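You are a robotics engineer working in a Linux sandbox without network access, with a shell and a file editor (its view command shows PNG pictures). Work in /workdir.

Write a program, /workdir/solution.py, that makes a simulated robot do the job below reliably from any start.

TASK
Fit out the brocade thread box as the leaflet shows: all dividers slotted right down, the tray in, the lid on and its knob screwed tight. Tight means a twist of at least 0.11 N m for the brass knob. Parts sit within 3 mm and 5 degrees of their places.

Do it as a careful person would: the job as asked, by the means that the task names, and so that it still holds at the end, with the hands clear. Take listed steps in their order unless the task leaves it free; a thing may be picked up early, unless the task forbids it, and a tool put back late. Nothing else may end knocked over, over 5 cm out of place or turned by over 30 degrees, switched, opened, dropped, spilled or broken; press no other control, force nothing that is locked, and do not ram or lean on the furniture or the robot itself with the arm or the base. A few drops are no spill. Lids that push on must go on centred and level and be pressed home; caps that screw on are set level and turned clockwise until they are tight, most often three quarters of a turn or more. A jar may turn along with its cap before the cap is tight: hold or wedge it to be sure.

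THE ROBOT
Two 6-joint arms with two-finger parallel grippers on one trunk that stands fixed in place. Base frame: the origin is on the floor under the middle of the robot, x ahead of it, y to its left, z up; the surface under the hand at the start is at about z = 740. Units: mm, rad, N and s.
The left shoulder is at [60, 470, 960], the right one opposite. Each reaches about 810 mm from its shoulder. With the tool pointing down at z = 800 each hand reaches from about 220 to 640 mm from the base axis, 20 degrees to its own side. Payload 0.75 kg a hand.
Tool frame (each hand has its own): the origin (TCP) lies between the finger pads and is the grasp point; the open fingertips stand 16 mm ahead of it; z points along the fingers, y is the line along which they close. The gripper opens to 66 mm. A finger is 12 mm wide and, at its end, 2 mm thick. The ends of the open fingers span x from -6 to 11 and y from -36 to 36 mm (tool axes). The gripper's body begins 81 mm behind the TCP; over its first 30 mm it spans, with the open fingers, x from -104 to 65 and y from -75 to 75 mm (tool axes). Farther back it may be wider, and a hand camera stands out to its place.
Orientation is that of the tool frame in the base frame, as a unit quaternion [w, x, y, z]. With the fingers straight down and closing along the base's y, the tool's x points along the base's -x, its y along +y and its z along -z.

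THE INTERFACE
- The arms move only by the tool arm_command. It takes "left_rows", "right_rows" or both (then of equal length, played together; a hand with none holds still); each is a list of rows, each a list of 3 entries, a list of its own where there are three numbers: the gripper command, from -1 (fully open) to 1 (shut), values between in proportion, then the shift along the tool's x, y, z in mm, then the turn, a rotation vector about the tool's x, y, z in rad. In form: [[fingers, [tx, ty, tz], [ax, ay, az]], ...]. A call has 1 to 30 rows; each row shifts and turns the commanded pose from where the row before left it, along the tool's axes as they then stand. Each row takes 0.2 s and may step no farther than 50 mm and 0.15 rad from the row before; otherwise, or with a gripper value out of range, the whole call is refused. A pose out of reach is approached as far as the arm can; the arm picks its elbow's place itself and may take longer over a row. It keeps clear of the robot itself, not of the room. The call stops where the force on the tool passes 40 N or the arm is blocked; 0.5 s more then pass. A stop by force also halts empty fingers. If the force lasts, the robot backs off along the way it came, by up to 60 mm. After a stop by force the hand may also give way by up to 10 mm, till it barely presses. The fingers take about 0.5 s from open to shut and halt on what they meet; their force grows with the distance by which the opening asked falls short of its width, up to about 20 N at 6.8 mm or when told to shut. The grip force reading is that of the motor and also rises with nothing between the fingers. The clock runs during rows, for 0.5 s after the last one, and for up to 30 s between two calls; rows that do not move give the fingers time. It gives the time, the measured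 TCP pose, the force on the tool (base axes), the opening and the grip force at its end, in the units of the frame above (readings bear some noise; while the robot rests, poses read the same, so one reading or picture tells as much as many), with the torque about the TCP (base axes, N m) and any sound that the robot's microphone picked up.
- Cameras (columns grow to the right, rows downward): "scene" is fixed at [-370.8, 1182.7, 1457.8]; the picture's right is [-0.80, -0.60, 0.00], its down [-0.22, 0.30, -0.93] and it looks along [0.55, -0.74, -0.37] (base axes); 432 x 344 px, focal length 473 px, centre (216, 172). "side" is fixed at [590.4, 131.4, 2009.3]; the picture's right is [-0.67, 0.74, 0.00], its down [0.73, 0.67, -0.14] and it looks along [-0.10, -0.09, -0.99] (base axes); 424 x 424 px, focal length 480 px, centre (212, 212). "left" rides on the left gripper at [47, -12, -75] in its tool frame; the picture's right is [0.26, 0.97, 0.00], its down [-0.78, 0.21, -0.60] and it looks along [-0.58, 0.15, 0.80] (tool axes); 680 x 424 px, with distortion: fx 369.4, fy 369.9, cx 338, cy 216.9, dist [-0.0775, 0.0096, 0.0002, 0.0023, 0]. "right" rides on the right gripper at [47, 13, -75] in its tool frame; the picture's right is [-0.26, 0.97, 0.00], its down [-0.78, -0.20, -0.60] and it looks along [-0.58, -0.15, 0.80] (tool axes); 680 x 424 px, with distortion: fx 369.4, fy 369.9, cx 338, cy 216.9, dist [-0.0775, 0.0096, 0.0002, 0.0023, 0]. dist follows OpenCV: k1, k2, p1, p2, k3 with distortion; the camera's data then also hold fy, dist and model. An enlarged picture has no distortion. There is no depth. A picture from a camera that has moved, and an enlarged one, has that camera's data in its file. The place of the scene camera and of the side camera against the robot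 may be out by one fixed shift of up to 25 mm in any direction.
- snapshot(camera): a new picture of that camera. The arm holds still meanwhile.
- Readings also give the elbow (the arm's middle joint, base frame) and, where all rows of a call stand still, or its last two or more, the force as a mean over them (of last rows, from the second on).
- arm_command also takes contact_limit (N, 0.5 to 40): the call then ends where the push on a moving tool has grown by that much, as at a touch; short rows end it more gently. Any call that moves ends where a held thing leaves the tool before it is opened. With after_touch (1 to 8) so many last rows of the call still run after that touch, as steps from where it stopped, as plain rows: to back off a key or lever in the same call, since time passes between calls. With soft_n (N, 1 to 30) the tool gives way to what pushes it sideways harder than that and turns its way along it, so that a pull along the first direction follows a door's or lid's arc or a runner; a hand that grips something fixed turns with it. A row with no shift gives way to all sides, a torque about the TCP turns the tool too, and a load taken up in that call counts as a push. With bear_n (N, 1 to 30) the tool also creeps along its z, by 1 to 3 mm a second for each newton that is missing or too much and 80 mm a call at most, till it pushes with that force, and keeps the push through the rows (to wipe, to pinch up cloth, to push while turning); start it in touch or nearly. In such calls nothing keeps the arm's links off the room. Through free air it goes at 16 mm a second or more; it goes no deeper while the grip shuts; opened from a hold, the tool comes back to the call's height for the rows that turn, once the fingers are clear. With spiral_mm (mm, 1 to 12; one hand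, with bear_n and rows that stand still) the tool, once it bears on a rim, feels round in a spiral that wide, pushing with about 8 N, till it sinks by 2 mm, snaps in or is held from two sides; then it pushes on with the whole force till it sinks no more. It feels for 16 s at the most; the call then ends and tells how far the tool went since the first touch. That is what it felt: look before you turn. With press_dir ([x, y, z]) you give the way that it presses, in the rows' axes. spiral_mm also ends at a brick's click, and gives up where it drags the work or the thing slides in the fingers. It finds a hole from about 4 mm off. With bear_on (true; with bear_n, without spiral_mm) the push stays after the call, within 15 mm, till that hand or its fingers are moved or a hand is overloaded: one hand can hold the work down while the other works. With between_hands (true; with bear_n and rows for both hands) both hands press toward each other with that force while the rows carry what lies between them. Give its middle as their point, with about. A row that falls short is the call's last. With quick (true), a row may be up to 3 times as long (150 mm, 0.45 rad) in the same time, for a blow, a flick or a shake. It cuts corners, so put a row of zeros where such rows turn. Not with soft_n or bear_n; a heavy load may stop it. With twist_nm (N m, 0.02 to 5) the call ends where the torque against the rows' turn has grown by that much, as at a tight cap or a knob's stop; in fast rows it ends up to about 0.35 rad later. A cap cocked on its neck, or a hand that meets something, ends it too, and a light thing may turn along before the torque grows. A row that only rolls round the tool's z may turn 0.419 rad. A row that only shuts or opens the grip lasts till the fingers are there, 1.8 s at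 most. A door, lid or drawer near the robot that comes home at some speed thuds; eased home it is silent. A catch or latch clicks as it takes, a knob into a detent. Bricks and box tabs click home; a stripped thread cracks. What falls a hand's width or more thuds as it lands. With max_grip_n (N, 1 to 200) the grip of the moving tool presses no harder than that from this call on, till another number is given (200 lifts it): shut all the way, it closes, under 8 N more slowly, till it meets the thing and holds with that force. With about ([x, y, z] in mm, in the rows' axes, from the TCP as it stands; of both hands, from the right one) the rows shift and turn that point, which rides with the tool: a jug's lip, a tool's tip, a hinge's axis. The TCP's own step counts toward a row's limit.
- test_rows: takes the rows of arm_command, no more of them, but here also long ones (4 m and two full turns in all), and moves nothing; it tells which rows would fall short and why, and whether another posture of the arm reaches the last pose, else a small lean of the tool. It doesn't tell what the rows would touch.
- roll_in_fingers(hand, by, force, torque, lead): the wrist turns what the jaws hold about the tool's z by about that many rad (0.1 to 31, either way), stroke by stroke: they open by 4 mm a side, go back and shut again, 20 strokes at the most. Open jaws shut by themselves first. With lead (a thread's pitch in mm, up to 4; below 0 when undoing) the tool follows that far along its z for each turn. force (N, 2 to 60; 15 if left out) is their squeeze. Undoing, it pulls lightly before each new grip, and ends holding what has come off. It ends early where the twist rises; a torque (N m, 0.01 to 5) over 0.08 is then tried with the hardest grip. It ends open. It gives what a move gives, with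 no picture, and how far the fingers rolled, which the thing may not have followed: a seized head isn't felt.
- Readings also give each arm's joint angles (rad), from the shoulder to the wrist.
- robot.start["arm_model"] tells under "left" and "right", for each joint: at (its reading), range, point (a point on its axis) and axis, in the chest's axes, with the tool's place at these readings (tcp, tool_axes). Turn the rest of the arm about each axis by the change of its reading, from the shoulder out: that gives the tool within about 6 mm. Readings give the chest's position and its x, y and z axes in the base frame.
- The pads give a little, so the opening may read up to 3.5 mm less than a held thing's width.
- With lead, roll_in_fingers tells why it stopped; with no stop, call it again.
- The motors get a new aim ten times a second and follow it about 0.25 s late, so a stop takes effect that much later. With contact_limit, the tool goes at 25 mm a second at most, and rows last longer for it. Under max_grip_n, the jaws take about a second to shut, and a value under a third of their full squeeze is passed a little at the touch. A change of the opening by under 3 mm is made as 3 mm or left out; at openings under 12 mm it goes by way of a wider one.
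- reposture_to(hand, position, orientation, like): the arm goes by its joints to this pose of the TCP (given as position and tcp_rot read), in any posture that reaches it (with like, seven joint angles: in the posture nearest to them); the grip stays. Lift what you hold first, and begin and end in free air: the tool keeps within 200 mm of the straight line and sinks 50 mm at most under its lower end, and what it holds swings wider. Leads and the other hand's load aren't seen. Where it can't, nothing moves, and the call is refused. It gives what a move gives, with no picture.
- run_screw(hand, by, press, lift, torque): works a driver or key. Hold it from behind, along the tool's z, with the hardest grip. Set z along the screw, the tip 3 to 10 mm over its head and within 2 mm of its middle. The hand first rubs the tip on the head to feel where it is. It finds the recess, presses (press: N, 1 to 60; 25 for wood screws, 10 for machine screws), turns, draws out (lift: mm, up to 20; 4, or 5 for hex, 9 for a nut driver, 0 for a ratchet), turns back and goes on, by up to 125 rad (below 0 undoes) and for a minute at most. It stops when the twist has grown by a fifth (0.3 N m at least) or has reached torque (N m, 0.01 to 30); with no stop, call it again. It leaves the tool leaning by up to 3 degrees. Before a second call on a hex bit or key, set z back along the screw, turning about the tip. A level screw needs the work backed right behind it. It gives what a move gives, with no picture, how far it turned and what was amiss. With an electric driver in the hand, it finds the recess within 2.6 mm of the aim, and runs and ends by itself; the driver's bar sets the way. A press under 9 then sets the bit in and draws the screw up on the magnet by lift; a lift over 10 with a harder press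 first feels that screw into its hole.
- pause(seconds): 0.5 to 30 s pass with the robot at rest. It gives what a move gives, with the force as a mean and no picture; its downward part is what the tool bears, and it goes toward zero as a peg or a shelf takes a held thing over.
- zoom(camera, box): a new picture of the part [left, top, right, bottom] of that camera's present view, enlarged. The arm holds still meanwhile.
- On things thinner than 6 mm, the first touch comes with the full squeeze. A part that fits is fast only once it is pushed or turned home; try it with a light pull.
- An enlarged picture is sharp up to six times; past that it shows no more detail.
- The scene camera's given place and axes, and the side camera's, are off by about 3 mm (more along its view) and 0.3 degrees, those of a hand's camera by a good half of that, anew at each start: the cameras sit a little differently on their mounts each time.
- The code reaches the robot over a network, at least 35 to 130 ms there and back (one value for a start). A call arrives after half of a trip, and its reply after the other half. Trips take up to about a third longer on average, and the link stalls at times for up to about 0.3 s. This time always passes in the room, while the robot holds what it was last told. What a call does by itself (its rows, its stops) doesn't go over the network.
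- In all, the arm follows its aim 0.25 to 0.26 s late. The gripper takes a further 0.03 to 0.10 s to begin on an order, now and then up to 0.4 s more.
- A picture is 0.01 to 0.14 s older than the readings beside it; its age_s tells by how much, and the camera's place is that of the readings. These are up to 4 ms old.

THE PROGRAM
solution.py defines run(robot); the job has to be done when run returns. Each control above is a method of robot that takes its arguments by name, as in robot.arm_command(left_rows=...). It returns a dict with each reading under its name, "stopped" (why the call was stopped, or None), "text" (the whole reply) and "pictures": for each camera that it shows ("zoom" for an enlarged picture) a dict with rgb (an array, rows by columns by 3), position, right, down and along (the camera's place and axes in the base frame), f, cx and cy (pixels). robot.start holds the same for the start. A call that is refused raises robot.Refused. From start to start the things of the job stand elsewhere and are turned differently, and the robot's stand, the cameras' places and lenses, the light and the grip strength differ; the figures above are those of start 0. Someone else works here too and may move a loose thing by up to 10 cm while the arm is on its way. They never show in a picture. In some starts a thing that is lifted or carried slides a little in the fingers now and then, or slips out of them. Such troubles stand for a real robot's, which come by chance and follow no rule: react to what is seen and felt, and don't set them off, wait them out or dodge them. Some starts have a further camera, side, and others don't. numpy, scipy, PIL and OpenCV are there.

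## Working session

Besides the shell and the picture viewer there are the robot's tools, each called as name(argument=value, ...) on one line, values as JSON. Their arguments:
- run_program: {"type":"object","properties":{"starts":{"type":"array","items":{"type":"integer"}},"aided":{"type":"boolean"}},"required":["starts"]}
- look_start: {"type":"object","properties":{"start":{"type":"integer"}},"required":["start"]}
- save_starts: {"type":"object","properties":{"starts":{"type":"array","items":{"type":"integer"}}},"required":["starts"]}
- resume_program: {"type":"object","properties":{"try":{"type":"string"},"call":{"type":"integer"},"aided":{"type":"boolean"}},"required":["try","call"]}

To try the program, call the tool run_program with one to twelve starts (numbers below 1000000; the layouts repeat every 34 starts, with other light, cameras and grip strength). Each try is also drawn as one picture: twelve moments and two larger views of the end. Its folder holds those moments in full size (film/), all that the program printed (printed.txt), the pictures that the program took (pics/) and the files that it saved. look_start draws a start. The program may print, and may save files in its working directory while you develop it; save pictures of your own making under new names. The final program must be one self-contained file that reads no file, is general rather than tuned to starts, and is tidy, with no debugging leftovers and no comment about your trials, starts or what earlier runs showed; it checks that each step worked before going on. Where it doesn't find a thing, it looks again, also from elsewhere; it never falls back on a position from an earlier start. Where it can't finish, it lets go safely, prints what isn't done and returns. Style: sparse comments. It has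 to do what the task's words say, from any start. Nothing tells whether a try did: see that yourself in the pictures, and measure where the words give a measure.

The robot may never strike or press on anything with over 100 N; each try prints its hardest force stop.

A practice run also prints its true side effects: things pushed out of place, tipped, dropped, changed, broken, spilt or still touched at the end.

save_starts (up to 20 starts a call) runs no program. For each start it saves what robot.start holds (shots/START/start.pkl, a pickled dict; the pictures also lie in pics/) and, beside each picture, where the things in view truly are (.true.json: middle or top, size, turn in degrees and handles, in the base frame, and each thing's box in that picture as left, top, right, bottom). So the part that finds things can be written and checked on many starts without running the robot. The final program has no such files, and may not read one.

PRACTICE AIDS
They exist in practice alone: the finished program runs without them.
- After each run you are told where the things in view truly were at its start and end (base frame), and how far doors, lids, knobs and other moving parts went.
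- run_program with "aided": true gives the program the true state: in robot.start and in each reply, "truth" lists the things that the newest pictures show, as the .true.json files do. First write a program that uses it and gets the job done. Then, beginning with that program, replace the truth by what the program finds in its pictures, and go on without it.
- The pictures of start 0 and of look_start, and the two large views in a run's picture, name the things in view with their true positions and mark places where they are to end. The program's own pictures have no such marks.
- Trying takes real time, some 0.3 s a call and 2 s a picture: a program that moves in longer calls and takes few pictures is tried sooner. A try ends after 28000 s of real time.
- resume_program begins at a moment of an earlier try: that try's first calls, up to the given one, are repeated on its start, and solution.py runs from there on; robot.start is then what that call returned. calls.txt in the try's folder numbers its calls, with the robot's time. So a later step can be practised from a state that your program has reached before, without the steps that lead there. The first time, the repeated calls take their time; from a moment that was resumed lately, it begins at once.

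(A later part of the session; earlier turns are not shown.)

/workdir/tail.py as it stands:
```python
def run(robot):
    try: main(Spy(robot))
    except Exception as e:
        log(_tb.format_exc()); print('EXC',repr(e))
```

```bash
cd /workdir && grep " EV " runs/072_start174/log.txt | sed -n 95,150p | cut -c15-200
```

```text
 rewind/settle/glide 10 w37 ([0, 0, 5], [-2, -2, -3], [], [377.0, 20.0, 785.0], -86.0, 0, 828.0, 0, 838.0, -132.0) [ 1.7  0.4 31. ] [ 2.7  4.7 -0.1] 0.0
 rewind/settle/glide 10 w37 ([0, 0, 5], [-2, -2, -3], [], [377.0, 20.0, 785.0], -86.0, 0, 828.0, 0, 838.0, -132.0) [ 2.4  1.3 37.5] [-0.1  0.1 -0.2] 0.01
 rewind/settle/glide 10 w37 ([0, 0, 5], [-2, -2, -3], [], [377.0, 20.0, 785.0], -86.0, 0, 828.0, 0, 838.0, -132.0) [ 2.7  0.2 35.7] [-0.6 -3.5  0.1] -0.03
 rewind/settle/glide 10 w37 ([0, 0, 5], [-2, -2, -3], [], [377.0, 20.0, 785.0], -86.0, 0, 828.0, 0, 838.0, -132.0) [ 1.5  1.2 32.3] [1.8 1.3 1. ] -0.02
 _run_code/tighten/roll 1 w37 ([0, 0, 5], [-2, -2, -3], [], [377.0, 20.0, 785.0], -86.0, 0, 828.0, 0, 838.0, -132.0) [ 1.2  0.4 30.7] [ 3.2  4.8 -0.3] 0.01
 _run_code/tighten/roll 1 w37 ([0, 0, 5], [-2, -2, -3], [], [377.0, 20.0, 785.0], -86.0, 0, 828.0, 0, 838.0, -132.0) [ 1.8  0.5 32.1] [-2.7 -5.6 -1.6] -0.02
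 _run_code/tighten/roll 1 w37 ([0, 0, 5], [-2, -2, -3], [], [377.0, 20.0, 785.0], -86.0, 0, 828.0, 0, 838.0, -132.0) [ 1.8  0.5 32.1] [-0.6 -0.2  0.8] 0.03
 tighten/clasp/grip 1 w0 ([0, 0, 5], [-2, -2, -3], [], [377.0, 20.0, 785.0], -86.0, 0, 828.0, 0, 838.0, -132.0) [ 2.   0.2 31. ] [-2.6 -5.1  0.5] 0.02
 tighten/clasp/grip 1 w0 ([0, 0, 5], [-2, -2, -3], [], [377.0, 20.0, 785.0], -86.0, 0, 828.0, 0, 838.0, -132.0) [ 1.9  0.2 30.8] [2.3 4.9 1. ] 0.0
 tighten/clasp/roll 1 w0 ([0, 0, 5], [-2, -2, -3], [], [377.0, 20.0, 785.0], -86.0, 0, 828.0, 0, 838.0, -132.0) [ 2.   0.3 30.6] [1.1 1.2 9. ] -0.01
 _run_code/tighten/roll 1 w0 ([0, 0, 5], [-2, -2, -3], [], [377.0, 20.0, 785.0], -86.0, 0, 828.0, 0, 838.0, -133.0) [ 2.   0.3 30.6] [2.4 2.7 9.1] 0.12
 _run_code/tighten/roll 1 w0 ([0, 0, 5], [-2, -2, -3], [], [377.0, 21.0, 785.0], -86.0, 0, 828.0, 0, 838.0, -136.0) [ 2.1  0.3 30.6] [2.3 2.  8.2] 0.16
 _run_code/tighten/roll 1 w0 ([0, 0, 5], [-2, -2, -3], [], [377.0, 21.0, 785.0], -86.0, 0, 828.0, 0, 838.0, -138.0) [ 2.2  0.4 30.5] [2.  1.9 9.1] 0.15
 _run_code/tighten/roll 1 w0 ([0, 0, 5], [-2, -2, -3], [], [377.0, 21.0, 785.0], -86.0, 0, 828.0, 0, 838.0, -141.0) [ 2.3  0.4 30.5] [-3.8 -7.4  1.6] 0.18
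 _run_code/tighten/roll 1 w0 ([0, 0, 5], [-2, -2, -3], [], [377.0, 21.0, 785.0], -86.0, 0, 828.0, 0, 838.0, -141.0) [ 2.4  0.1 30. ] [-3.1 -4.3  2.5] 0.12
 _run_code/tighten/roll 1 w0 ([0, 0, 5], [-2, -2, -3], [], [377.0, 21.0, 785.0], -86.0, 0, 828.0, 0, 838.0, -141.0) [ 3.1  0.1 30.1] [0.9 0.6 9.4] 0.06
 _run_code/tighten/roll 1 w0 ([0, 0, 5], [-2, -2, -3], [], [377.0, 21.0, 785.0], -86.0, 0, 828.0, 0, 838.0, -141.0) [ 3.7 -0.1 29.7] [1.8 3.3 8. ] 0.05
 _run_code/tighten/roll 1 w0 ([0, 0, 5], [-2, -2, -3], [], [377.0, 21.0, 785.0], -86.0, 0, 828.0, 0, 838.0, -141.0) [ 3.8 -0.2 29.7] [2.  3.3 4.2] 0.15
 _run_code/tighten/roll 1 w0 ([0, 0, 5], [-2, -2, -3], [], [377.0, 21.0, 785.0], -86.0, 0, 828.0, 0, 838.0, -141.0) [ 3.7 -0.2 29.4] [-3.4 -6.   0.6] 0.2
 _run_code/tighten/roll 1 w0 ([0, 0, 5], [-2, -2, -3], [], [377.0, 21.0, 785.0], -86.0, 0, 828.0, 0, 838.0, -141.0) [ 3.7 -0.1 29.4] [-3.7 -6.8  2.5] 0.18
 _run_code/tighten/roll 1 w0 ([0, 0, 5], [-2, -2, -3], [], [377.0, 21.0, 785.0], -86.0, 0, 828.0, 0, 838.0, -142.0) [ 4.   0.  29.1] [0.6 0.3 3.9] 0.17
 _run_code/tighten/roll 1 w0 ([0, 0, 5], [-2, -2, -3], [], [377.0, 21.0, 785.0], -86.0, 0, 828.0, 0, 838.0, -145.0) [ 4.  -0.1 29.1] [-2.2 -5.1  2.2] 0.21
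 tighten/unclasp/roll 1 w0 ([0, 0, 5], [-1, -2, -2], [], [376.0, 20.0, 785.0], -87.0, 0, 830.0, 0, 840.0, -145.0) [ 2.9 -1.1 31.5] [1.4 1.  0.5] 0.08
 tighten/unclasp/grip 1 w37 ([0, 0, 5], [-1, -2, -2], [], [376.0, 20.0, 785.0], -87.0, 0, 828.0, 0, 838.0, -145.0) [ 2.9 -1.1 31.4] [-3.6 -4.6 -0.6] 0.0
 undo/wind/roll 12 w37 ([0, 0, 5], [-1, -2, -2], [], [376.0, 20.0, 785.0], -87.0, 0, 828.0, 0, 838.0, -145.0) [ 2.   0.1 33.4] [0.5 0.1 0. ] 0.01
 undo/settle/glide 10 w37 ([0, 0, 5], [-1, -2, -2], [], [376.0, 20.0, 785.0], -87.0, 0, 828.0, 0, 838.0, -145.0) [ 1.3  0.2 33.8] [0.5 2.7 0.1] 0.05
 undo/clasp/grip 1 w0 ([0, 0, 5], [-1, -2, -2], [], [376.0, 20.0, 785.0], -87.0, 0, 828.0, 0, 838.0, -145.0) [ 1.2  0.5 33.4] [1.6 2.5 1.7] 0.04
 undo/clasp/grip 1 w0 ([0, 0, 5], [-1, -2, -2], [], [376.0, 20.0, 785.0], -87.0, 0, 828.0, 0, 838.0, -145.0) [ 1.3  0.5 33.4] [3.9 6.4 5.8] 0.05
 undo/clasp/roll 1 w0 ([0, 0, 5], [-1, -2, -2], [], [376.0, 20.0, 785.0], -87.0, 0, 828.0, 0, 838.0, -145.0) [ 1.4  0.6 33.3] [1.  2.1 9.2] 0.04
 _run_code/undo/roll 6 w0 ([0, 0, 5], [-1, -2, -2], [], [376.0, 20.0, 785.0], -87.0, 0, 828.0, 0, 838.0, -117.0) [ 0.9  1.7 32.8] [-1.7 -2.1  6.4] -0.02
 _run_code/undo/roll 21 w0 ([0, 0, 5], [-1, -2, -2], [], [377.0, 21.0, 785.0], -87.0, 0, 828.0, 0, 839.0, 112.0) [ 4.1  0.5 32.7] [ 2.1  3.5 10.2] -0.01
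 undo/unclasp/roll 1 w0 ([0, 0, 5], [-1, -2, -2], [], [377.0, 21.0, 785.0], -87.0, 0, 829.0, 0, 840.0, 112.0) [ 3.3 -0.5 33.6] [-4.1 -6.7 -0.1] -0.03
 undo/unclasp/grip 1 w37 ([0, 0, 5], [-1, -2, -2], [], [377.0, 21.0, 785.0], -87.0, 0, 828.0, 0, 839.0, 112.0) [ 3.3 -0.5 33.9] [-2.8 -4.  -0.5] 0.0
 undo/wind/roll 12 w37 ([0, 0, 5], [-1, -2, -2], [], [377.0, 21.0, 785.0], -87.0, 0, 828.0, 0, 839.0, 112.0) [ 2.9  0.2 34.4] [-1.5 -2.5  0.4] 0.01
 undo/settle/glide 10 w37 ([0, 0, 5], [-1, -2, -2], [], [377.0, 21.0, 785.0], -87.0, 0, 828.0, 0, 839.0, 112.0) [ 1.5  0.4 31.7] [2.4 4.2 0.4] 0.03
 undo/clasp/grip 1 w0 ([0, 0, 5], [-1, -2, -2], [], [377.0, 21.0, 785.0], -87.0, 0, 828.0, 0, 839.0, 113.0) [ 1.6 -0.8 27.3] [ 1.   1.  -0.3] 0.0
 undo/clasp/grip 1 w0 ([0, 0, 5], [-1, -2, -2], [], [377.0, 21.0, 785.0], -87.0, 0, 828.0, 0, 839.0, 113.0) [ 1.7 -0.8 27.2] [3.4 6.4 1.6] 0.0
 undo/clasp/roll 1 w0 ([0, 0, 5], [-1, -2, -2], [], [377.0, 21.0, 785.0], -87.0, 0, 828.0, 0, 839.0, 113.0) [ 2.1 -0.3 27.1] [-2.8 -2.7 -0.5] -0.01
 _run_code/undo/roll 21 w0 ([0, 0, 5], [-1, -2, -2], [], [377.0, 20.0, 785.0], -87.0, 0, 828.0, 0, 840.0, -18.0) [ 0.6  0.6 27.6] [1.8 2.5 1.7] -0.03
 undo/unclasp/roll 1 w0 ([0, 0, 5], [-1, -2, -2], [], [377.0, 20.0, 785.0], -87.0, 0, 828.0, 0, 840.0, -18.0) [ 0.5  0.  27.8] [-1.5 -2.2  1. ] -0.06
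 undo/unclasp/grip 1 w37 ([0, 0, 5], [-1, -2, -2], [], [377.0, 20.0, 785.0], -87.0, 0, 828.0, 0, 840.0, -18.0) [ 0.7 -0.9 30.2] [-2.6 -3.4 -0.6] 0.0
 rewind/wind/roll 5 w37 ([0, 0, 5], [-1, -2, -2], [], [377.0, 20.0, 785.0], -87.0, 0, 828.0, 0, 840.0, -18.0) [ 1.6 -0.5 32.4] [1.3 0.1 0.6] -0.01
 rewind/settle/glide 10 w37 ([0, 0, 5], [-1, -2, -2], [], [377.0, 20.0, 785.0], -87.0, 0, 828.0, 0, 840.0, -18.0) [ 1.9 -0.3 33.4] [-3.2 -5.3 -0.8] -0.02
 _run_code/clasp/grip 1 w0 ([0, 0, 5], [-1, -2, -2], [], [377.0, 20.0, 785.0], -87.0, 0, 828.0, 0, 840.0, -18.0) [ 1.9 -0.3 33.5] [-3.3 -4.3 -0.6] -0.03
 _run_code/clasp/grip 1 w0 ([0, 0, 5], [-1, -2, -2], [], [377.0, 20.0, 785.0], -87.0, 0, 828.0, 0, 840.0, -18.0) [ 1.9 -0.2 33.5] [-3.1 -4.7 -0.2] -0.01
 _run_code/clasp/roll 1 w0 ([0, 0, 5], [-1, -2, -2], [], [377.0, 20.0, 785.0], -87.0, 0, 828.0, 0, 840.0, -18.0) [ 2.1 -0.  33.4] [0.4 0.3 7.1] -0.02
 _run_module_as_main/_run_code/roll 28 w0 ([0, 0, 5], [-1, -2, -2], [], [377.0, 20.0, 785.0], -87.0, 0, 828.0, 0, 839.0, 30.0) [ 1.9  1.5 30.9] [1.2 3.  1.2] 0.04
 _run_code/unclasp/roll 1 w0 ([0, 0, 5], [-1, -2, -2], [], [376.0, 19.0, 785.0], -87.0, 0, 828.0, 0, 839.0, 29.0) [ 0.8  0.1 31.5] [-2.2 -3.4  0.8] 0.0
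 _run_code/unclasp/grip 1 w37 ([0, 0, 5], [-1, -2, -2], [], [376.0, 19.0, 785.0], -87.0, 0, 828.0, 0, 839.0, 29.0) [ 0.7 -0.1 31.6] [-0.2 -0.9 -1.5] 0.0
 rewind/wind/roll 15 w37 ([0, 0, 5], [-1, -2, -2], [], [376.0, 19.0, 785.0], -87.0, 0, 828.0, 0, 839.0, 29.0) [ 1.4  0.6 34.3] [1.9 3.3 1.2] 0.0
 rewind/settle/glide 10 w37 ([0, 0, 5], [-1, -2, -2], [], [376.0, 19.0, 785.0], -87.0, 0, 828.0, 0, 839.0, 29.0) [ 2.3  0.7 34.6] [2.9 3.3 0.9] -0.02
 rewind/settle/glide 10 w37 ([0, 0, 5], [-1, -2, -2], [], [376.0, 19.0, 785.0], -87.0, 0, 828.0, 0, 839.0, 29.0) [ 1.4 -0.7 32.6] [-3.3 -4.9  0.3] 0.0
 _run_code/clasp/grip 1 w0 ([0, 0, 5], [-1, -2, -2], [], [376.0, 19.0, 785.0], -87.0, 0, 828.0, 0, 839.0, 29.0) [ 1.6 -0.8 32.7] [-3.  -4.6  0.4] -0.01
 _run_code/clasp/grip 1 w0 ([0, 0, 5], [-1, -2, -2], [], [376.0, 19.0, 785.0], -87.0, 0, 828.0, 0, 839.0, 29.0) [ 1.6 -0.7 32.7] [-2.5 -4.1 -0.3] -0.03
 _run_code/clasp/roll 1 w0 ([0, 0, 5], [-1, -2, -2], [], [376.0, 19.0, 785.0], -87.0, 0, 828.0, 0, 839.0, 29.0) [ 2.2 -0.1 32.3] [ 0.9  1.9 10.3] 0.01
 _run_module_as_main/_run_code/roll 28 w0 ([0, 0, 5], [-1, -2, -2], [], [377.0, 21.0, 785.0], -87.0, 0, 828.0, 0, 838.0, -143.0) [ 0.9 -0.5 31.9] [-3.4 -5.1  0.2] -0.16
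```

```bash
cd /workdir && ls && ls -la src && wc -l src/*.py && cat mk.sh mkfinal.sh && ls runs | tail -8
```

```text
__pycache__
begin.py
exp.py
exp2.py
exp3.py
exp4.py
exp5.py
exp6.py
exp7.py
exp8.py
exp9.py
exp_close.py
exp_cycle.py
exp_cycle2.py
exp_cycle3.py
exp_drop.py
exp_fall.py
exp_falls.py
exp_fin.py
exp_jam.py
exp_jerk.py
exp_kdrop.py
exp_knob.py
exp_low.py
exp_peek.py
exp_plumb.py
exp_rec.py
exp_right.py
exp_slip.py
final_a.py
final_b.py
final_c.py
lib0.py
mk.sh
mkfinal.sh
pics
probe.py
probe_tilt.py
runs
shots
solution.py
src
src_v1
src_v10
src_v11
src_v12
src_v13
src_v14
src_v15
src_v2
src_v3
src_v4
src_v5
src_v6
src_v7
src_v8
src_v9
src_v9_keep
start0
tail.py
tools
total 140
drwxr-xr-x  2 agent agent  4096 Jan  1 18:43 .
drwxr-xr-x 25 agent agent  4096 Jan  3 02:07 ..
-rw-r--r--  1 agent agent  2690 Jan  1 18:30 a_geom.py
-rw-r--r--  1 agent agent  8781 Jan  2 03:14 b_shapes.py
-rw-r--r--  1 agent agent 19364 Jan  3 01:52 c_vision.py
-rw-r--r--  1 agent agent 13970 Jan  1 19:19 d_arm.py
-rw-r--r--  1 agent agent 23423 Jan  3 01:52 e_cell.py
-rw-r--r--  1 agent agent 28884 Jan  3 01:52 f_hands.py
-rw-r--r--  1 agent agent 24543 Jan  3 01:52 g_job.py
   113 src/a_geom.py
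   192 src/b_shapes.py
   376 src/c_vision.py
   293 src/d_arm.py
   429 src/e_cell.py
   568 src/f_hands.py
   500 src/g_job.py
  2471 total
#!/bin/sh
# usage: mk.sh [expfile] [statefile]
cd /workdir; cat src/[a-g]_*.py tools/hook.py ${1:-exp.py} tail.py > solution.py
[ -n "$2" ] && echo "STATE='$(cat $2)'" >> solution.py
python3 -m py_compile solution.py
#!/bin/sh
cd /workdir; cat src/[a-g]_*.py | grep -v '#dev' > solution.py; python3 -m py_compile solution.py
101_start202
101_start203
101_start204
101_start205
101_start206
101_start207
101_start208
101_start209
```

```bash
cd /workdir && cat src/a_geom.py src/b_shapes.py src/d_arm.py
```

```text
"""Fits out the brocade thread box: dividers, tray, lid and knob, in the leaflet's order."""
from copy import copy
from functools import cache
from itertools import islice, product

import cv2
import numpy as np
from scipy.optimize import least_squares, linear_sum_assignment
from scipy.spatial.transform import Rotation

UP = np.array([0., 0., 1.])
HANDS = ('left', 'right')


# ---------------------------------------------------------------- geometry

def unit(v):
    v = np.asarray(v, float)
    return v / np.maximum(np.linalg.norm(v, axis=-1, keepdims=True), 1e-9)


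def wrap(angle, period=2 * np.pi):
    return (angle + period / 2) % period - period / 2


def rot(v):
    return cv2.Rodrigues(np.asarray(v, float))[0]


def rotvec(R):
    return Rotation.from_matrix(R).as_rotvec()


def square(axes):
    """The rotation whose columns are nearest to these three axes."""
    u, _, v = np.linalg.svd(np.array(axes, float).T)
    return u @ v


def pose(p=(0, 0, 0), R=None):
    T = np.eye(4)
    T[:3, 3] = p
    if R is not None:
        T[:3, :3] = R
    return T


def shifted(T, shifts):
    poses = np.tile(T, (len(shifts), 1, 1))
    poses[:, :3, 3] += shifts
    return poses


def about(point, turn):
    return pose(point, rot(turn)) @ pose(-np.asarray(point, float))


def turned(p, yaw):
    return pose(p, rot([0, 0, yaw]))


def inv(T):
    return pose(-T[:3, :3].T @ T[:3, 3], T[:3, :3].T)


def apply(T, P):
    return np.asarray(P, float) @ T[:3, :3].T + T[:3, 3]


def yaw_of(T):
    return np.arctan2(T[1, 0], T[0, 0])


def nudge(T, d):
    """T shifted by d[:3] and turned by d[3:], both in its own axes."""
    return T @ pose(d[:3], rot(d[3:]))


def offset(A, B):
    """The d for which nudge(A, d) is B."""
    D = inv(A) @ B
    return np.r_[D[:3, 3], rotvec(D[:3, :3])]


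def raised(T, dz):
    return pose((0, 0, dz)) @ T


def backed(T, distance):
    return T @ pose((0, 0, -distance))


def between(A, B, s):
    R = A[:3, :3]
    return pose(A[:3, 3] + s * (B[:3, 3] - A[:3, 3]), R @ rot(s * rotvec(R.T @ B[:3, :3])))


def pointing(yaw, lean=0., tip=0.):
    """Tool axes for fingers that point down and lean toward yaw; tip leans them along their closing line."""
    return rot([0, 0, yaw]) @ np.diag([-1., 1., -1.]) @ rot([0, -lean, 0]) @ rot([tip, 0, 0])


def spread(mm, deg):
    """Covariance of a pose from its standard deviations."""
    return np.diag(np.r_[np.ones(3) * mm, np.radians(np.ones(3) * deg)] ** 2)


def carried(cov, M):
    """The covariance of T @ M, given that of T."""
    A = np.zeros((6, 6))
    A[:3, :3] = A[3:, 3:] = M[:3, :3].T
    A[:3, 3:] = M[:3, :3].T @ np.cross(np.eye(3), M[:3, 3]).T
    return A @ cov @ A.T


# ---------------------------------------------------------------- the parts

BOX = np.array([200., 140., 78.])
WALL, FLOOR, LEDGE, LINER = 5., 4., 44., 5.
TRAY = np.array([188., 128., 26.])
TRAY_WALL, TRAY_FLOOR, SPINE_TOP = 3., 3., 25.
CARD, SLOT, MOUTH, CORNER = 3., 3.8, 2.5, 4.
LID, PLUG, STUD = np.array([206., 146., 10.]), 6., 10.
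KNOB, NECK = (26., 18.), 6.
# The tilts in degrees at which the knob can come to rest.
KNOB_RESTS = {'knob': 0, 'tipped knob': 44, 'sideways knob': 90, 'upturned knob': 180}
RAIL, RAILS_AT, RACK_SLOTS = (12., 320., 12.), (-38., 38.), np.arange(-140., 141., 40.)
LONG_AT, CROSS_AT = (-21.5, 21.5), (-47., 0., 47.)
SPOKES = np.array([rot([0, 0, np.pi * i / 12])[:, 0] for i in range(24)])
# The knob's neck and head, each a stack of rings.
KNOB_BODY = [np.vstack([r * SPOKES + z * UP for r, z in rings])
             for rings in (((8.1, 0), (8.1, 4)), ((8.1, 4), (13, 5.8), (13, 16.2), (7, 17.5), (0, 18)))]
BRIGHT = unit([1, 1, 1])
HUES = {'long': unit([1, -.7, -.3]), 'cross': unit([-1, .6, .4]), 'low': unit([.7, .3, -1]), 'tray': unit([-1, 0, 1])}


class Shape:
    """Edges of a part as points, each with the two faces that meet there, and the blocks that hide them."""

    def __init__(self, hue=None, creases=.5, dark=False):
        self.hue, self.creases, self.dark, self.rows, self.blocks = hue, creases, dark, [], []

    def edge(self, a, b, n1, n2, convex=True, key=None, step=4., weight=1., tinted=True):
        a, b, n1, n2 = (np.array(v, float) for v in (a, b, n1, n2))
        t = unit(b - a)
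        into = unit(np.cross(n1, t))
        into *= np.sign(into @ n2) * (-1 if convex else 1)
        n = max(1, int(np.linalg.norm(b - a) / step + .47))
        key = np.zeros(3) if key is None else key
        hue = self.hue if tinted and self.hue is not None else np.zeros(3)
        for s in (np.arange(n) + .5) / n:
            self.rows.append(np.r_[a + s * (b - a), t, n1, n2, into, key, hue, weight])

    def ring(self, hx, hy, z, n1, outward, **more):
        for sx, sy in ((1, 0), (-1, 0), (0, 1), (0, -1)):
            c, d = np.array([sx * hx, sy * hy, z]), np.array([abs(sy) * hx, abs(sx) * hy, 0])
            self.edge(c - d, c + d, n1, (sx * outward, sy * outward, 0), **more)

    def posts(self, hx, hy, z0, z1, convex=True, **more):
        s = 1 if convex else -1
        for sx in (-1, 1):
            for sy in (-1, 1):
                self.edge((sx * hx, sy * hy, z0), (sx * hx, sy * hy, z1), (s * sx, 0, 0), (0, s * sy, 0), convex, **more)

    def block(self, lo, hi):
        self.blocks.append(np.sort([lo, hi], axis=0))

    def shell(self, size, wall, floor):
        hx, hy, h = size[0] / 2, size[1] / 2, size[2]
        self.block((-hx, -hy, 0), (hx, hy, floor))
        for s in (-1, 1):
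            self.block((s * hx, -hy, 0), (s * (hx - wall), hy, h))
            self.block((-hx, s * hy, 0), (hx, s * (hy - wall), h))

    def card(self, length, z0, z1, slots, depth, corner):
        """An upright card along x; slots are cut from above if depth > 0, else from below."""
        h = length / 2

        def side(z, d):
            line = [(-h + corner, z)]
            for x in slots if d else ():
                m = np.sign(d) * MOUTH
                line += [(x - SLOT / 2 - MOUTH, z), (x - SLOT / 2, z - m), (x - SLOT / 2, z - d),
                         (x + SLOT / 2, z - d), (x + SLOT / 2, z - m), (x + SLOT / 2 + MOUTH, z)]
            return line + [(h - corner, z)]
        loop = (side(z0, min(depth, 0)) + [(h, z0 + corner), (h, z1 - corner)]
                + side(z1, max(depth, 0))[::-1] + [(-h, z1 - corner), (-h, z0 + corner)])
        for (xa, za), (xb, zb) in zip(loop, loop[1:] + loop[:1]):
            if np.hypot(xb - xa, zb - za) < 4.5:
                continue
            n = unit([zb - za, 0, xa - xb])
            for s in (-1, 1):
                y = s * CARD / 2
                self.edge((xa, y, za), (xb, y, zb), n, (0, s, 0), key=BRIGHT if n[2] > .9 else None,
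                          step=4. if abs(n[2]) > .9 else 2.5)
        self.block((-h, -CARD / 2, z0), (h, CARD / 2, z1))

    def done(self):
        r = np.array(self.rows)
        self.points, self.tangents, self.n1, self.n2, self.into, self.keys, self.hues = np.split(r[:, :21], 7, axis=1)
        self.weights = r[:, 21]
        self.blocks = np.array(self.blocks, float)
        lo, hi = self.points.min(0), self.points.max(0)
        self.corners = np.array([(x, y, z) for x in (lo[0], hi[0]) for y in (lo[1], hi[1]) for z in (lo[2], hi[2])])
        self.middle = (lo + hi) / 2
        return self


def box_shape():
    s = Shape()
    hx, hy, h = BOX[0] / 2, BOX[1] / 2, BOX[2]
    ix, iy = hx - WALL, hy - WALL
    s.ring(hx, hy, h, UP, 1, key=BRIGHT, step=5.)
    s.ring(ix, iy, h, UP, -1, key=BRIGHT, step=5.)
    s.ring(hx, hy, 0, -UP, 1, step=10., weight=.5)
    s.posts(hx, hy, 0, h, step=8.)
    s.shell(BOX, WALL, FLOOR)
    for e in (-1, 1):
        x = e * (ix - LINER)
        cuts = (-iy - SLOT / 2,) + LONG_AT + (iy + SLOT / 2,)
        for a, b in zip(cuts, cuts[1:]):
            s.edge((x, a + 5, LEDGE), (x, b - 5, LEDGE), UP, (-e, 0, 0), key=BRIGHT, step=6.)
            s.edge((e * ix, a + 5, LEDGE), (e * ix, b - 5, LEDGE), UP, (-e, 0, 0), False, key=BRIGHT, step=6.)
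            s.block((x, a + SLOT / 2, 0), (e * ix, b - SLOT / 2, LEDGE))
        for y in LONG_AT:
            for d in (-1, 1):
                s.edge((x, y + d * SLOT / 2, FLOOR + 6), (x, y + d * SLOT / 2, LEDGE - 4), (-e, 0, 0), (0, -d, 0), step=5.)
    return s.done()


def tray_shape():
    s = Shape(HUES['tray'])
    hx, hy, h = TRAY[0] / 2, TRAY[1] / 2, TRAY[2]
    s.ring(hx, hy, h, UP, 1, key=BRIGHT, step=5.)
    s.ring(hx - TRAY_WALL, hy - TRAY_WALL, h, UP, -1, key=BRIGHT, step=5.)
    s.ring(hx - TRAY_WALL, hy - TRAY_WALL, TRAY_FLOOR, UP, -1, convex=False, key=BRIGHT, step=8., weight=.7)
    s.ring(hx, hy, 0, -UP, 1, step=8., weight=.7, tinted=False)
    s.posts(hx, hy, 0, h, tinted=False)
    s.shell(TRAY, TRAY_WALL, TRAY_FLOOR)
    s.card(TRAY[0] - 2 * TRAY_WALL, TRAY_FLOOR, SPINE_TOP, CROSS_AT, 11., CORNER)
    return s.done()


def lid_shape():
    s = Shape(-BRIGHT, creases=0., dark=True)
    hx, hy = LID[:2] / 2 - .2
    s.ring(hx, hy, LID[2], UP, 1, step=5.)
    s.ring(hx, hy, PLUG, -UP, 1, step=5., weight=.3)
    s.block((-hx, -hy, PLUG), (hx, hy, LID[2]))
    return s.done()


def knob_shape():
    """The room that the knob takes up, however it rests."""
    s, r = Shape(), KNOB[0] / 2
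    s.ring(r, r, KNOB[1], UP, 1)
    s.posts(r, r, 0, KNOB[1])
    s.block((-.7 * r, -.7 * r, 0), (.7 * r, .7 * r, KNOB[1]))
    return s.done()


def toppled(tilt):
    """The knob's pose at that tilt, in a level frame on the ground under the middle of its head."""
    T = pose(R=rot([0, np.radians(tilt), 0])) @ pose((0, 0, -(NECK + KNOB[1]) / 2))
    return raised(T, -apply(T, np.vstack(KNOB_BODY))[:, 2].min())


def rack_shape():
    s = Shape(-BRIGHT)
    ends = np.r_[-RAIL[1] / 2, np.repeat(RACK_SLOTS, 2) + np.tile([-2, 2], len(RACK_SLOTS)), RAIL[1] / 2]
    w, h = RAIL[0] / 2, RAIL[2]
    for x, (a, b) in product(RAILS_AT, ends.reshape(-1, 2)):
        for e, y in ((-1, a), (1, b)):
            s.edge((x + e * w, a, h), (x + e * w, b, h), UP, (e, 0, 0), key=BRIGHT, step=7.)
            s.edge((x + e * w, a, 0), (x + e * w, b, 0), -UP, (e, 0, 0), step=12., weight=.4)
            if abs(y) == RAIL[1] / 2:
                s.edge((x - w, y, h), (x + w, y, h), UP, (0, e, 0), key=BRIGHT, step=2.)
        s.block((x - w, a, 0), (x + w, b, h))
    return s.done()


def fingers_shape():
    """The outline of the open fingertips as their own hand's camera sees it, in the tool's frame."""
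    s = Shape(-BRIGHT)
    for e in (-1, 1):
        s.edge((8, 33 * e, 15.85), (0, 33 * e, 15.9), (0, -e, 0), UP, step=.7)
        s.edge((8.65, 35 * e, 14), (15.45, 50 * e, -20), (1, 0, .3), (-.5, e, .5), step=2.4)
    s.block((-6, -36, 0), (-5, -35, 1))
    return s.done()


def divider_shape(kind):
    s = Shape(HUES[kind])
    length, height, slots, depth = DIVIDERS[kind]
    s.card(length, 0., height, slots, depth, CORNER)
    return s.done()


DIVIDERS = {'long': (189., 40., CROSS_AT, 20.), 'cross': (129., 40., LONG_AT, -20.), 'low': (121., 22., (0.,), -11.)}
SHAPES = {'fingers': fingers_shape(), 'box': box_shape(), 'tray': tray_shape(), 'lid': lid_shape(), 'knob': knob_shape(),
          'rack': rack_shape(), **{kind: divider_shape(kind) for kind in DIVIDERS}}

# The solid parts of a hand that holds something thin, in the tool's frame.
GRIPPER = np.array([[(-9, -9, -8), (11, 9, 17)], [(-16, -22, -40), (20, 22, -8)], [(-22, -35, -60), (24, 35, -40)],
                    [(-28, -45, -81), (30, 45, -60)], [(-104, -75, -220), (65, 75, -81)]], float)


# ---------------------------------------------------------------- the arms

JOINTS = [0, 1, 3, 4, 5, 6]
FRICTION = np.array([3, 15, -10, 5, 6, 3]) * 1e-3
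REACH, HAND, OPEN, WRIST, TOUCH = 597., 200., 66., 2.8, 6.
# Likely size of the unknowns: six joint offsets, four joints' bend under weight, the camera's shift and turn.
ERRORS = np.r_[np.radians([.7, .7, .9, 2., 1.3, 3.5, .4, .4, .4, .4]), .4, .4, .4, np.radians([.2, .2, .2])]


class Trouble(Exception):
    """A step didn't work."""


class Lost(Trouble):
    """A part isn't where it was thought to be."""


class Slipped(Lost):
    """A part has left the fingers."""


class Arm:
    """Poses are true ones: the readings corrected by the errors that calibration finds."""

    def __init__(self, robot, name):
        start, model = robot.start, robot.start['arm_model'][name]
        chest = pose(start['chest position'], square(start['chest axes']))
        self.robot, self.name = robot, name
        self.side = 1 if name == 'left' else -1
        self.zero, self.limits = (np.array(model[k], float)[JOINTS] for k in ('at', 'range'))
        self.points = apply(chest, np.array(model['point'])[JOINTS])
        self.axes = unit(np.array(model['axis'])[JOINTS] @ chest[:3, :3].T)
        self.shoulder = self.points[1]
        self.home = chest @ pose(model['tcp'], square(model['tool_axes']))
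        self.errors = np.zeros(len(ERRORS))
        self.q, self.goal, self.aim = self.zero, self.zero, self.home
        self.droop = np.zeros(6)
        self.width, self.load, self.mate, self.gentle = OPEN, None, None, False
        self.read(start)
        self.lens = View(start['pictures'][name])
        self.mount = inv(self.chain(self.q)[0]) @ self.lens.T

    def chain(self, q):
        """The tool's pose as it would be read at these joint angles, and its Jacobian."""
        R, p, J = np.eye(3), np.zeros(3), np.zeros((6, 6))
        for i, (point, axis) in enumerate(zip(self.points, self.axes)):
            J[i, :3], J[i, 3:] = R @ point + p, R @ axis
            R = R @ rot(axis * (q[i] - self.zero[i]))
            p = J[i, :3] - R @ point
        T = pose(p, R) @ self.home
        J[:, :3] = np.cross(J[:, 3:], T[:3, 3] - J[:, :3])
        return T, J.T

    def solve(self, T, q):
        for _ in range(40):
            F, J = self.chain(q)
            miss = np.r_[T[:3, 3] - F[:3, 3], HAND * rotvec(T[:3, :3] @ F[:3, :3].T)]
            if np.abs(miss).max() < .01:
                return q
            J[3:] *= HAND
            step = np.linalg.solve(J.T @ J + 4 * np.eye(6), J.T @ miss)
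            q = q + step * min(1, .4 / np.abs(step).max())
        return None

    def bend(self, q, errors=None):
        errors = self.errors if errors is None else errors
        return errors[:6] + np.r_[0, errors[6:10] * self.chain(q)[1][2, 1:5] / [500, 300, 200, 200], 0]

    def tool(self, q=None, errors=None):
        q = self.q if q is None else q
        return self.chain(q + self.bend(q, errors))[0]

    @property
    def T(self):
        return self.tool()

    def camera(self, q, errors=None):
        return nudge(self.tool(q, errors) @ self.mount, (self.errors if errors is None else errors)[10:])

    def stretch(self, T):
        """How far the wrist is from the shoulder, plus what the shoulder's limit costs when the wrist is low."""
        out = T[..., :3, 3] - HAND * T[..., :3, 2] - self.shoulder
        return np.linalg.norm(out, axis=-1) + np.clip(3 - out[..., 2] / 4.2, 0, 30)

    def wrist_bend(self, T):
        """The angle between forearm and tool; the wrist works badly when it is nearly straight."""
        out = T[..., :3, 3] - HAND * T[..., :3, 2] - self.shoulder
        way = unit(out)
        along = np.minimum(np.linalg.norm(out, axis=-1, keepdims=True) / (REACH + 9), 1)
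        forearm = along * way - np.sqrt(1 - along ** 2) * unit(UP - way * way[..., 2:])
        return np.arccos(np.clip((forearm * T[..., :3, 2]).sum(-1), -1, 1))

    def strain(self, T, lift):
        """How ill it suits the arm to be at these poses and as much above them; infinite where it can't."""
        far = np.maximum(self.stretch(T), self.stretch(raised(T, lift)))
        out = T[..., :2, 3] - self.shoulder[:2]
        twist = np.degrees(np.abs(wrap(np.arctan2(-T[..., 0, 1], T[..., 1, 1]) - np.arctan2(out[..., 1], out[..., 0]))))
        bend = self.wrist_bend(T)
        cost = np.maximum(far - 555, 0) ** 2 / 80 + twist / 16 + 25 * np.maximum(.7 - bend, 0)
        return np.where((far < REACH - 2) & (twist < 125) & (bend > .42), cost, np.inf)

    def unease(self, T):
        """The strain at poses in which the hand leans far, with what leaning across the arm's plane adds."""
        across = unit(np.cross(UP, T[..., :3, 3] - self.shoulder))
        awry = (T[..., :3, 2] * across).sum(-1) ** 2 + (1 + T[..., 2, 2]) ** 2 + np.maximum(.9 - self.wrist_bend(T), 0)
        return self.strain(T, 0) + 40 * awry

    def joints(self, T, near=None):
        """The joint readings at which the tool is at T, or None."""
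        if self.stretch(T) > REACH + 6:
            return None
        if near is None:
            out = T[:3, 3] - HAND * T[:3, 2] - self.shoulder
            way = np.arctan2(out[1], out[0])
            near = np.array([-self.side * way, .4, 1.2, 0, 1.3, self.side * wrap(np.arctan2(-T[0, 1], T[1, 1]) - way)])
        q = self.solve(T, near)
        if q is None:
            return None
        q = q - self.bend(q - self.bend(q))
        q[5] = wrap(q[5])
        fine = (q > self.limits[:, 0] + .01).all() and (q < self.limits[:, 1] - .01).all()
        return q if fine and q[2] > .2 and q[4] > .3 and abs(q[3]) < 1.9 else None

    def can(self, *poses):
        return all(self.joints(T) is not None for T in poses)

    def drawn_in(self, T, margin=8.):
        """T, moved level toward the shoulder as far as is needed to reach it."""
        inward = unit((self.shoulder - T[:3, 3] + HAND * T[:3, 2]) * [1, 1, 0])
        for _ in range(4):
            T = pose(inward * max(self.stretch(T) - REACH + margin, 0)) @ T
        return T

    def read(self, reply):
        w, x, y, z = reply[self.name + '_tcp_rot']
        T = pose(reply[self.name + '_position'], Rotation.from_quat([x, y, z, w]).as_matrix())
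        coarse = np.array(reply[self.name + '_joint angles'], float)[JOINTS]
        q = self.solve(T, coarse)
        self.q = coarse if q is None else q
        self.opening, self.force = reply[self.name + '_opening'], np.array(reply[self.name + '_force'])
        self.twist = reply[self.name + '_ft_torque'][2]

    def rebase(self):
        """Takes the present pose as the commanded one, after a call that the robot has cut short or steered itself."""
        self.goal, self.aim = self.q, self.chain(self.q)[0]

    def rows(self, rows, **options):
        grip = 1 - 2 * self.width / OPEN
        rows = [[grip, np.asarray(d[:3], float).tolist(), np.asarray(d[3:], float).tolist()] for d in rows]
        reply = self.robot.arm_command(**{self.name + '_rows': rows}, **options)
        self.read(reply)
        if self.load and not self.holds(self.load):
            self.load = None
            self.rebase()
            raise Slipped(f'a part slipped out of the {self.name} hand')
        return reply

    def holds(self, width):
        return -min(.65 * width, 3.6) < self.opening - width < 2

    def follow(self, path, **options):
        """Runs through these joint readings, one a row. Returns why it was stopped, if it was."""
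        poses = [self.aim]
        for q in path:
            A, B = poses[-1], self.chain(q - self.droop)[0]
            d = offset(A, B)
            n = int(max(np.linalg.norm(d[:3]) / 49, np.linalg.norm(d[3:]) / .148)) + 1
            poses += [between(A, B, (i + 1) / n) for i in range(n)]
        rows = [offset(A, B) for A, B in zip(poses, poses[1:])]
        self.goal, self.aim = path[-1], poses[-1]
        for i in range(0, len(rows), 30):
            stopped = self.rows(rows[i:i + 30], **options)['stopped']
            if stopped:
                self.rebase()
                return stopped
        return None

    def travel(self, *poses):
        """Goes through free air, by the joints, by way of these poses."""
        path = [self.goal]
        for T in poses:
            a, b = path[-1], self.joints(T)
            if b is None:
                raise Trouble(f'the {self.name} arm has no posture for a pose')
            marks = [self.chain(a + s * (b - a))[0] for s in np.linspace(0, 1, 9)]
            steps = np.array([offset(A, B) for A, B in zip(marks, marks[1:])])
            shift, turn = np.linalg.norm(steps.reshape(-1, 2, 3), axis=2).max(0)
            n = int(8 * max(shift / 32, turn / .11)) + 2
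            s = np.arange(1, n + 1) / n
            path += [a + t * (b - a) for t in s - np.sin(2 * np.pi * s) / 20]
        stopped = self.follow(path[1:] + path[-1:])
        if stopped:
            raise Trouble(f'the {self.name} arm was stopped: {stopped}')

    def line(self, T, pace):
        A = self.tool(self.goal)
        d = offset(A, T)
        n = int(max(np.linalg.norm(d[:3]), 200 * np.linalg.norm(d[3:])) / pace) + 1
        path = [self.goal]
        for i in range(n):
            path.append(self.joints(between(A, T, (i + 1) / n), path[-1]))
            if path[-1] is None:
                raise Trouble(f'a pose is beyond the reach of the {self.name} arm')
        return path[1:]

    def glide(self, T, pace=10., shake=1., rest=8, **options):
        """Goes straight to T. A tremble about as large as the joints' friction keeps them from lagging."""
        path = self.line(T, pace)
        sizes = np.r_[np.full(len(path), shake), np.linspace(1.2, .7, rest) * shake]
        path += path[-1:] * rest
        sizes *= (-1) ** (np.arange(len(sizes))[::-1] // 2)
        path = [q + FRICTION * size for q, size in zip(path, sizes)] + path[-1:]
        return self.follow(path, **options)

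    def settle(self, T, pace=10., within=(1., 1., 2., .5, .5, .5), tries=3, frame=None):
        """Glides to T and learns how far the joints droop there, till the frame is within so many mm and degrees.

        Returns False if the hand has come down on something."""
        frame = pose(T[:3, 3]) if frame is None else frame
        for i in range(tries):
            if self.glide(T, pace, 1.2) or self.force[2] > TOUCH:
                return False
            miss = offset(frame, self.T @ inv(T) @ frame)
            good = (np.abs(np.r_[miss[:3], np.degrees(miss[3:])]) < within).all()
            log('   settle', i, showd(miss), self.force)  #dev
            self.droop = self.droop + (self.q - self.goal) * (.25 if good else (.75, .5, .35)[min(i, 2)])
            if good:
                break
        return True

    def rub(self, force, shift=(0, 0, 0), rows=8, **options):
        """Bears straight down with that force while the tool is shifted."""
        R = self.aim[:3, :3]
        self.rows([np.r_[R.T @ shift / rows, 0, 0, 0]] * rows, bear_n=force, press_dir=(-R[2]).tolist(), **options)
        self.rebase()

    def roll(self, angle, rate=.4, sink=0., **options):
        """Turns the tool about its own axis, clockwise for fingers that point down. Returns why it was stopped."""
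        n = int(abs(angle) / rate) + 1
        stopped = self.rows([[0, 0, sink / n, 0, 0, angle / n]] * n, **options)['stopped']
        self.goal, self.aim = self.goal - np.eye(6)[5] * self.side * angle, nudge(self.aim, [0, 0, sink, 0, 0, angle])
        if stopped or 'bear_n' in options:
            self.rebase()
        return stopped

    def wind(self, angle):
        """Rolls the wrist to that angle from its middle."""
        self.roll(self.side * self.goal[5] + angle)

    def grip(self, width, gentle=False):
        options = {'max_grip_n': 5 if gentle else 200} if gentle != self.gentle else {}
        self.width, self.load, self.gentle = width, None, gentle
        self.rows([np.zeros(6)], **options)

    def look(self, points=None):
        """A picture from this hand once it has come to rest, enlarged about the points if there are any."""
        reply = self.robot.pause(seconds=.6)
        for arm in (self, self.mate):
            arm.read(reply)
        if points is None:
            return self.view(self.robot.snapshot(camera=self.name))
        uv = self.lens.pixels(apply(inv(self.camera(self.q)), points))
        size = np.array([self.lens.w, self.lens.h])
        half = size / 2 * np.clip(((uv.max(0) - uv.min(0) + 30) / size).max(), .2, 1)
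        middle = np.clip((uv.max(0) + uv.min(0)) / 2, half, size - half)
        return self.view(self.robot.zoom(camera=self.name, box=np.r_[middle - half, middle + half].tolist()))

    def view(self, reply):
        view = View(next(iter(reply['pictures'].values())))
        view.q, view.T, view.other = self.q, self.camera(self.q), self.mate.T
        view.hide_fingers(self.name, self.opening)
        return view

    def find_mount(self, views):
        """Learns from the fingertips in its pictures how the camera truly sits on the hand."""
        views = [copy(v) for v in views]
        for v in views:
            v.T, v.hidden = self.mount, np.zeros_like(v.hidden)
        found = fit(views, SHAPES['fingers'], pose(), carried(spread(2., .17), inv(self.mount)), tries=3)
        if found.good(.5):
            self.mount = inv(found.T) @ self.mount

    def viewpoint(self, target, azimuth, elevation, distance, roll=0.):
        """The tool pose from which the camera sees the target between the fingertips; azimuth is that of the sight line."""
        R = pointing(azimuth, np.radians(67) - elevation) @ rot([self.side * .12, 0, 0])
        ray = rot([0, 0, azimuth]) @ [np.cos(elevation), 0, -np.sin(elevation)]
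        R = rot(ray * roll) @ R
        return pose(target - distance * ray - R @ self.mount[:3, 3], R)

    def bearing(self, p):
        return np.arctan2(p[1] - self.shoulder[1], p[0] - self.shoulder[0])
```

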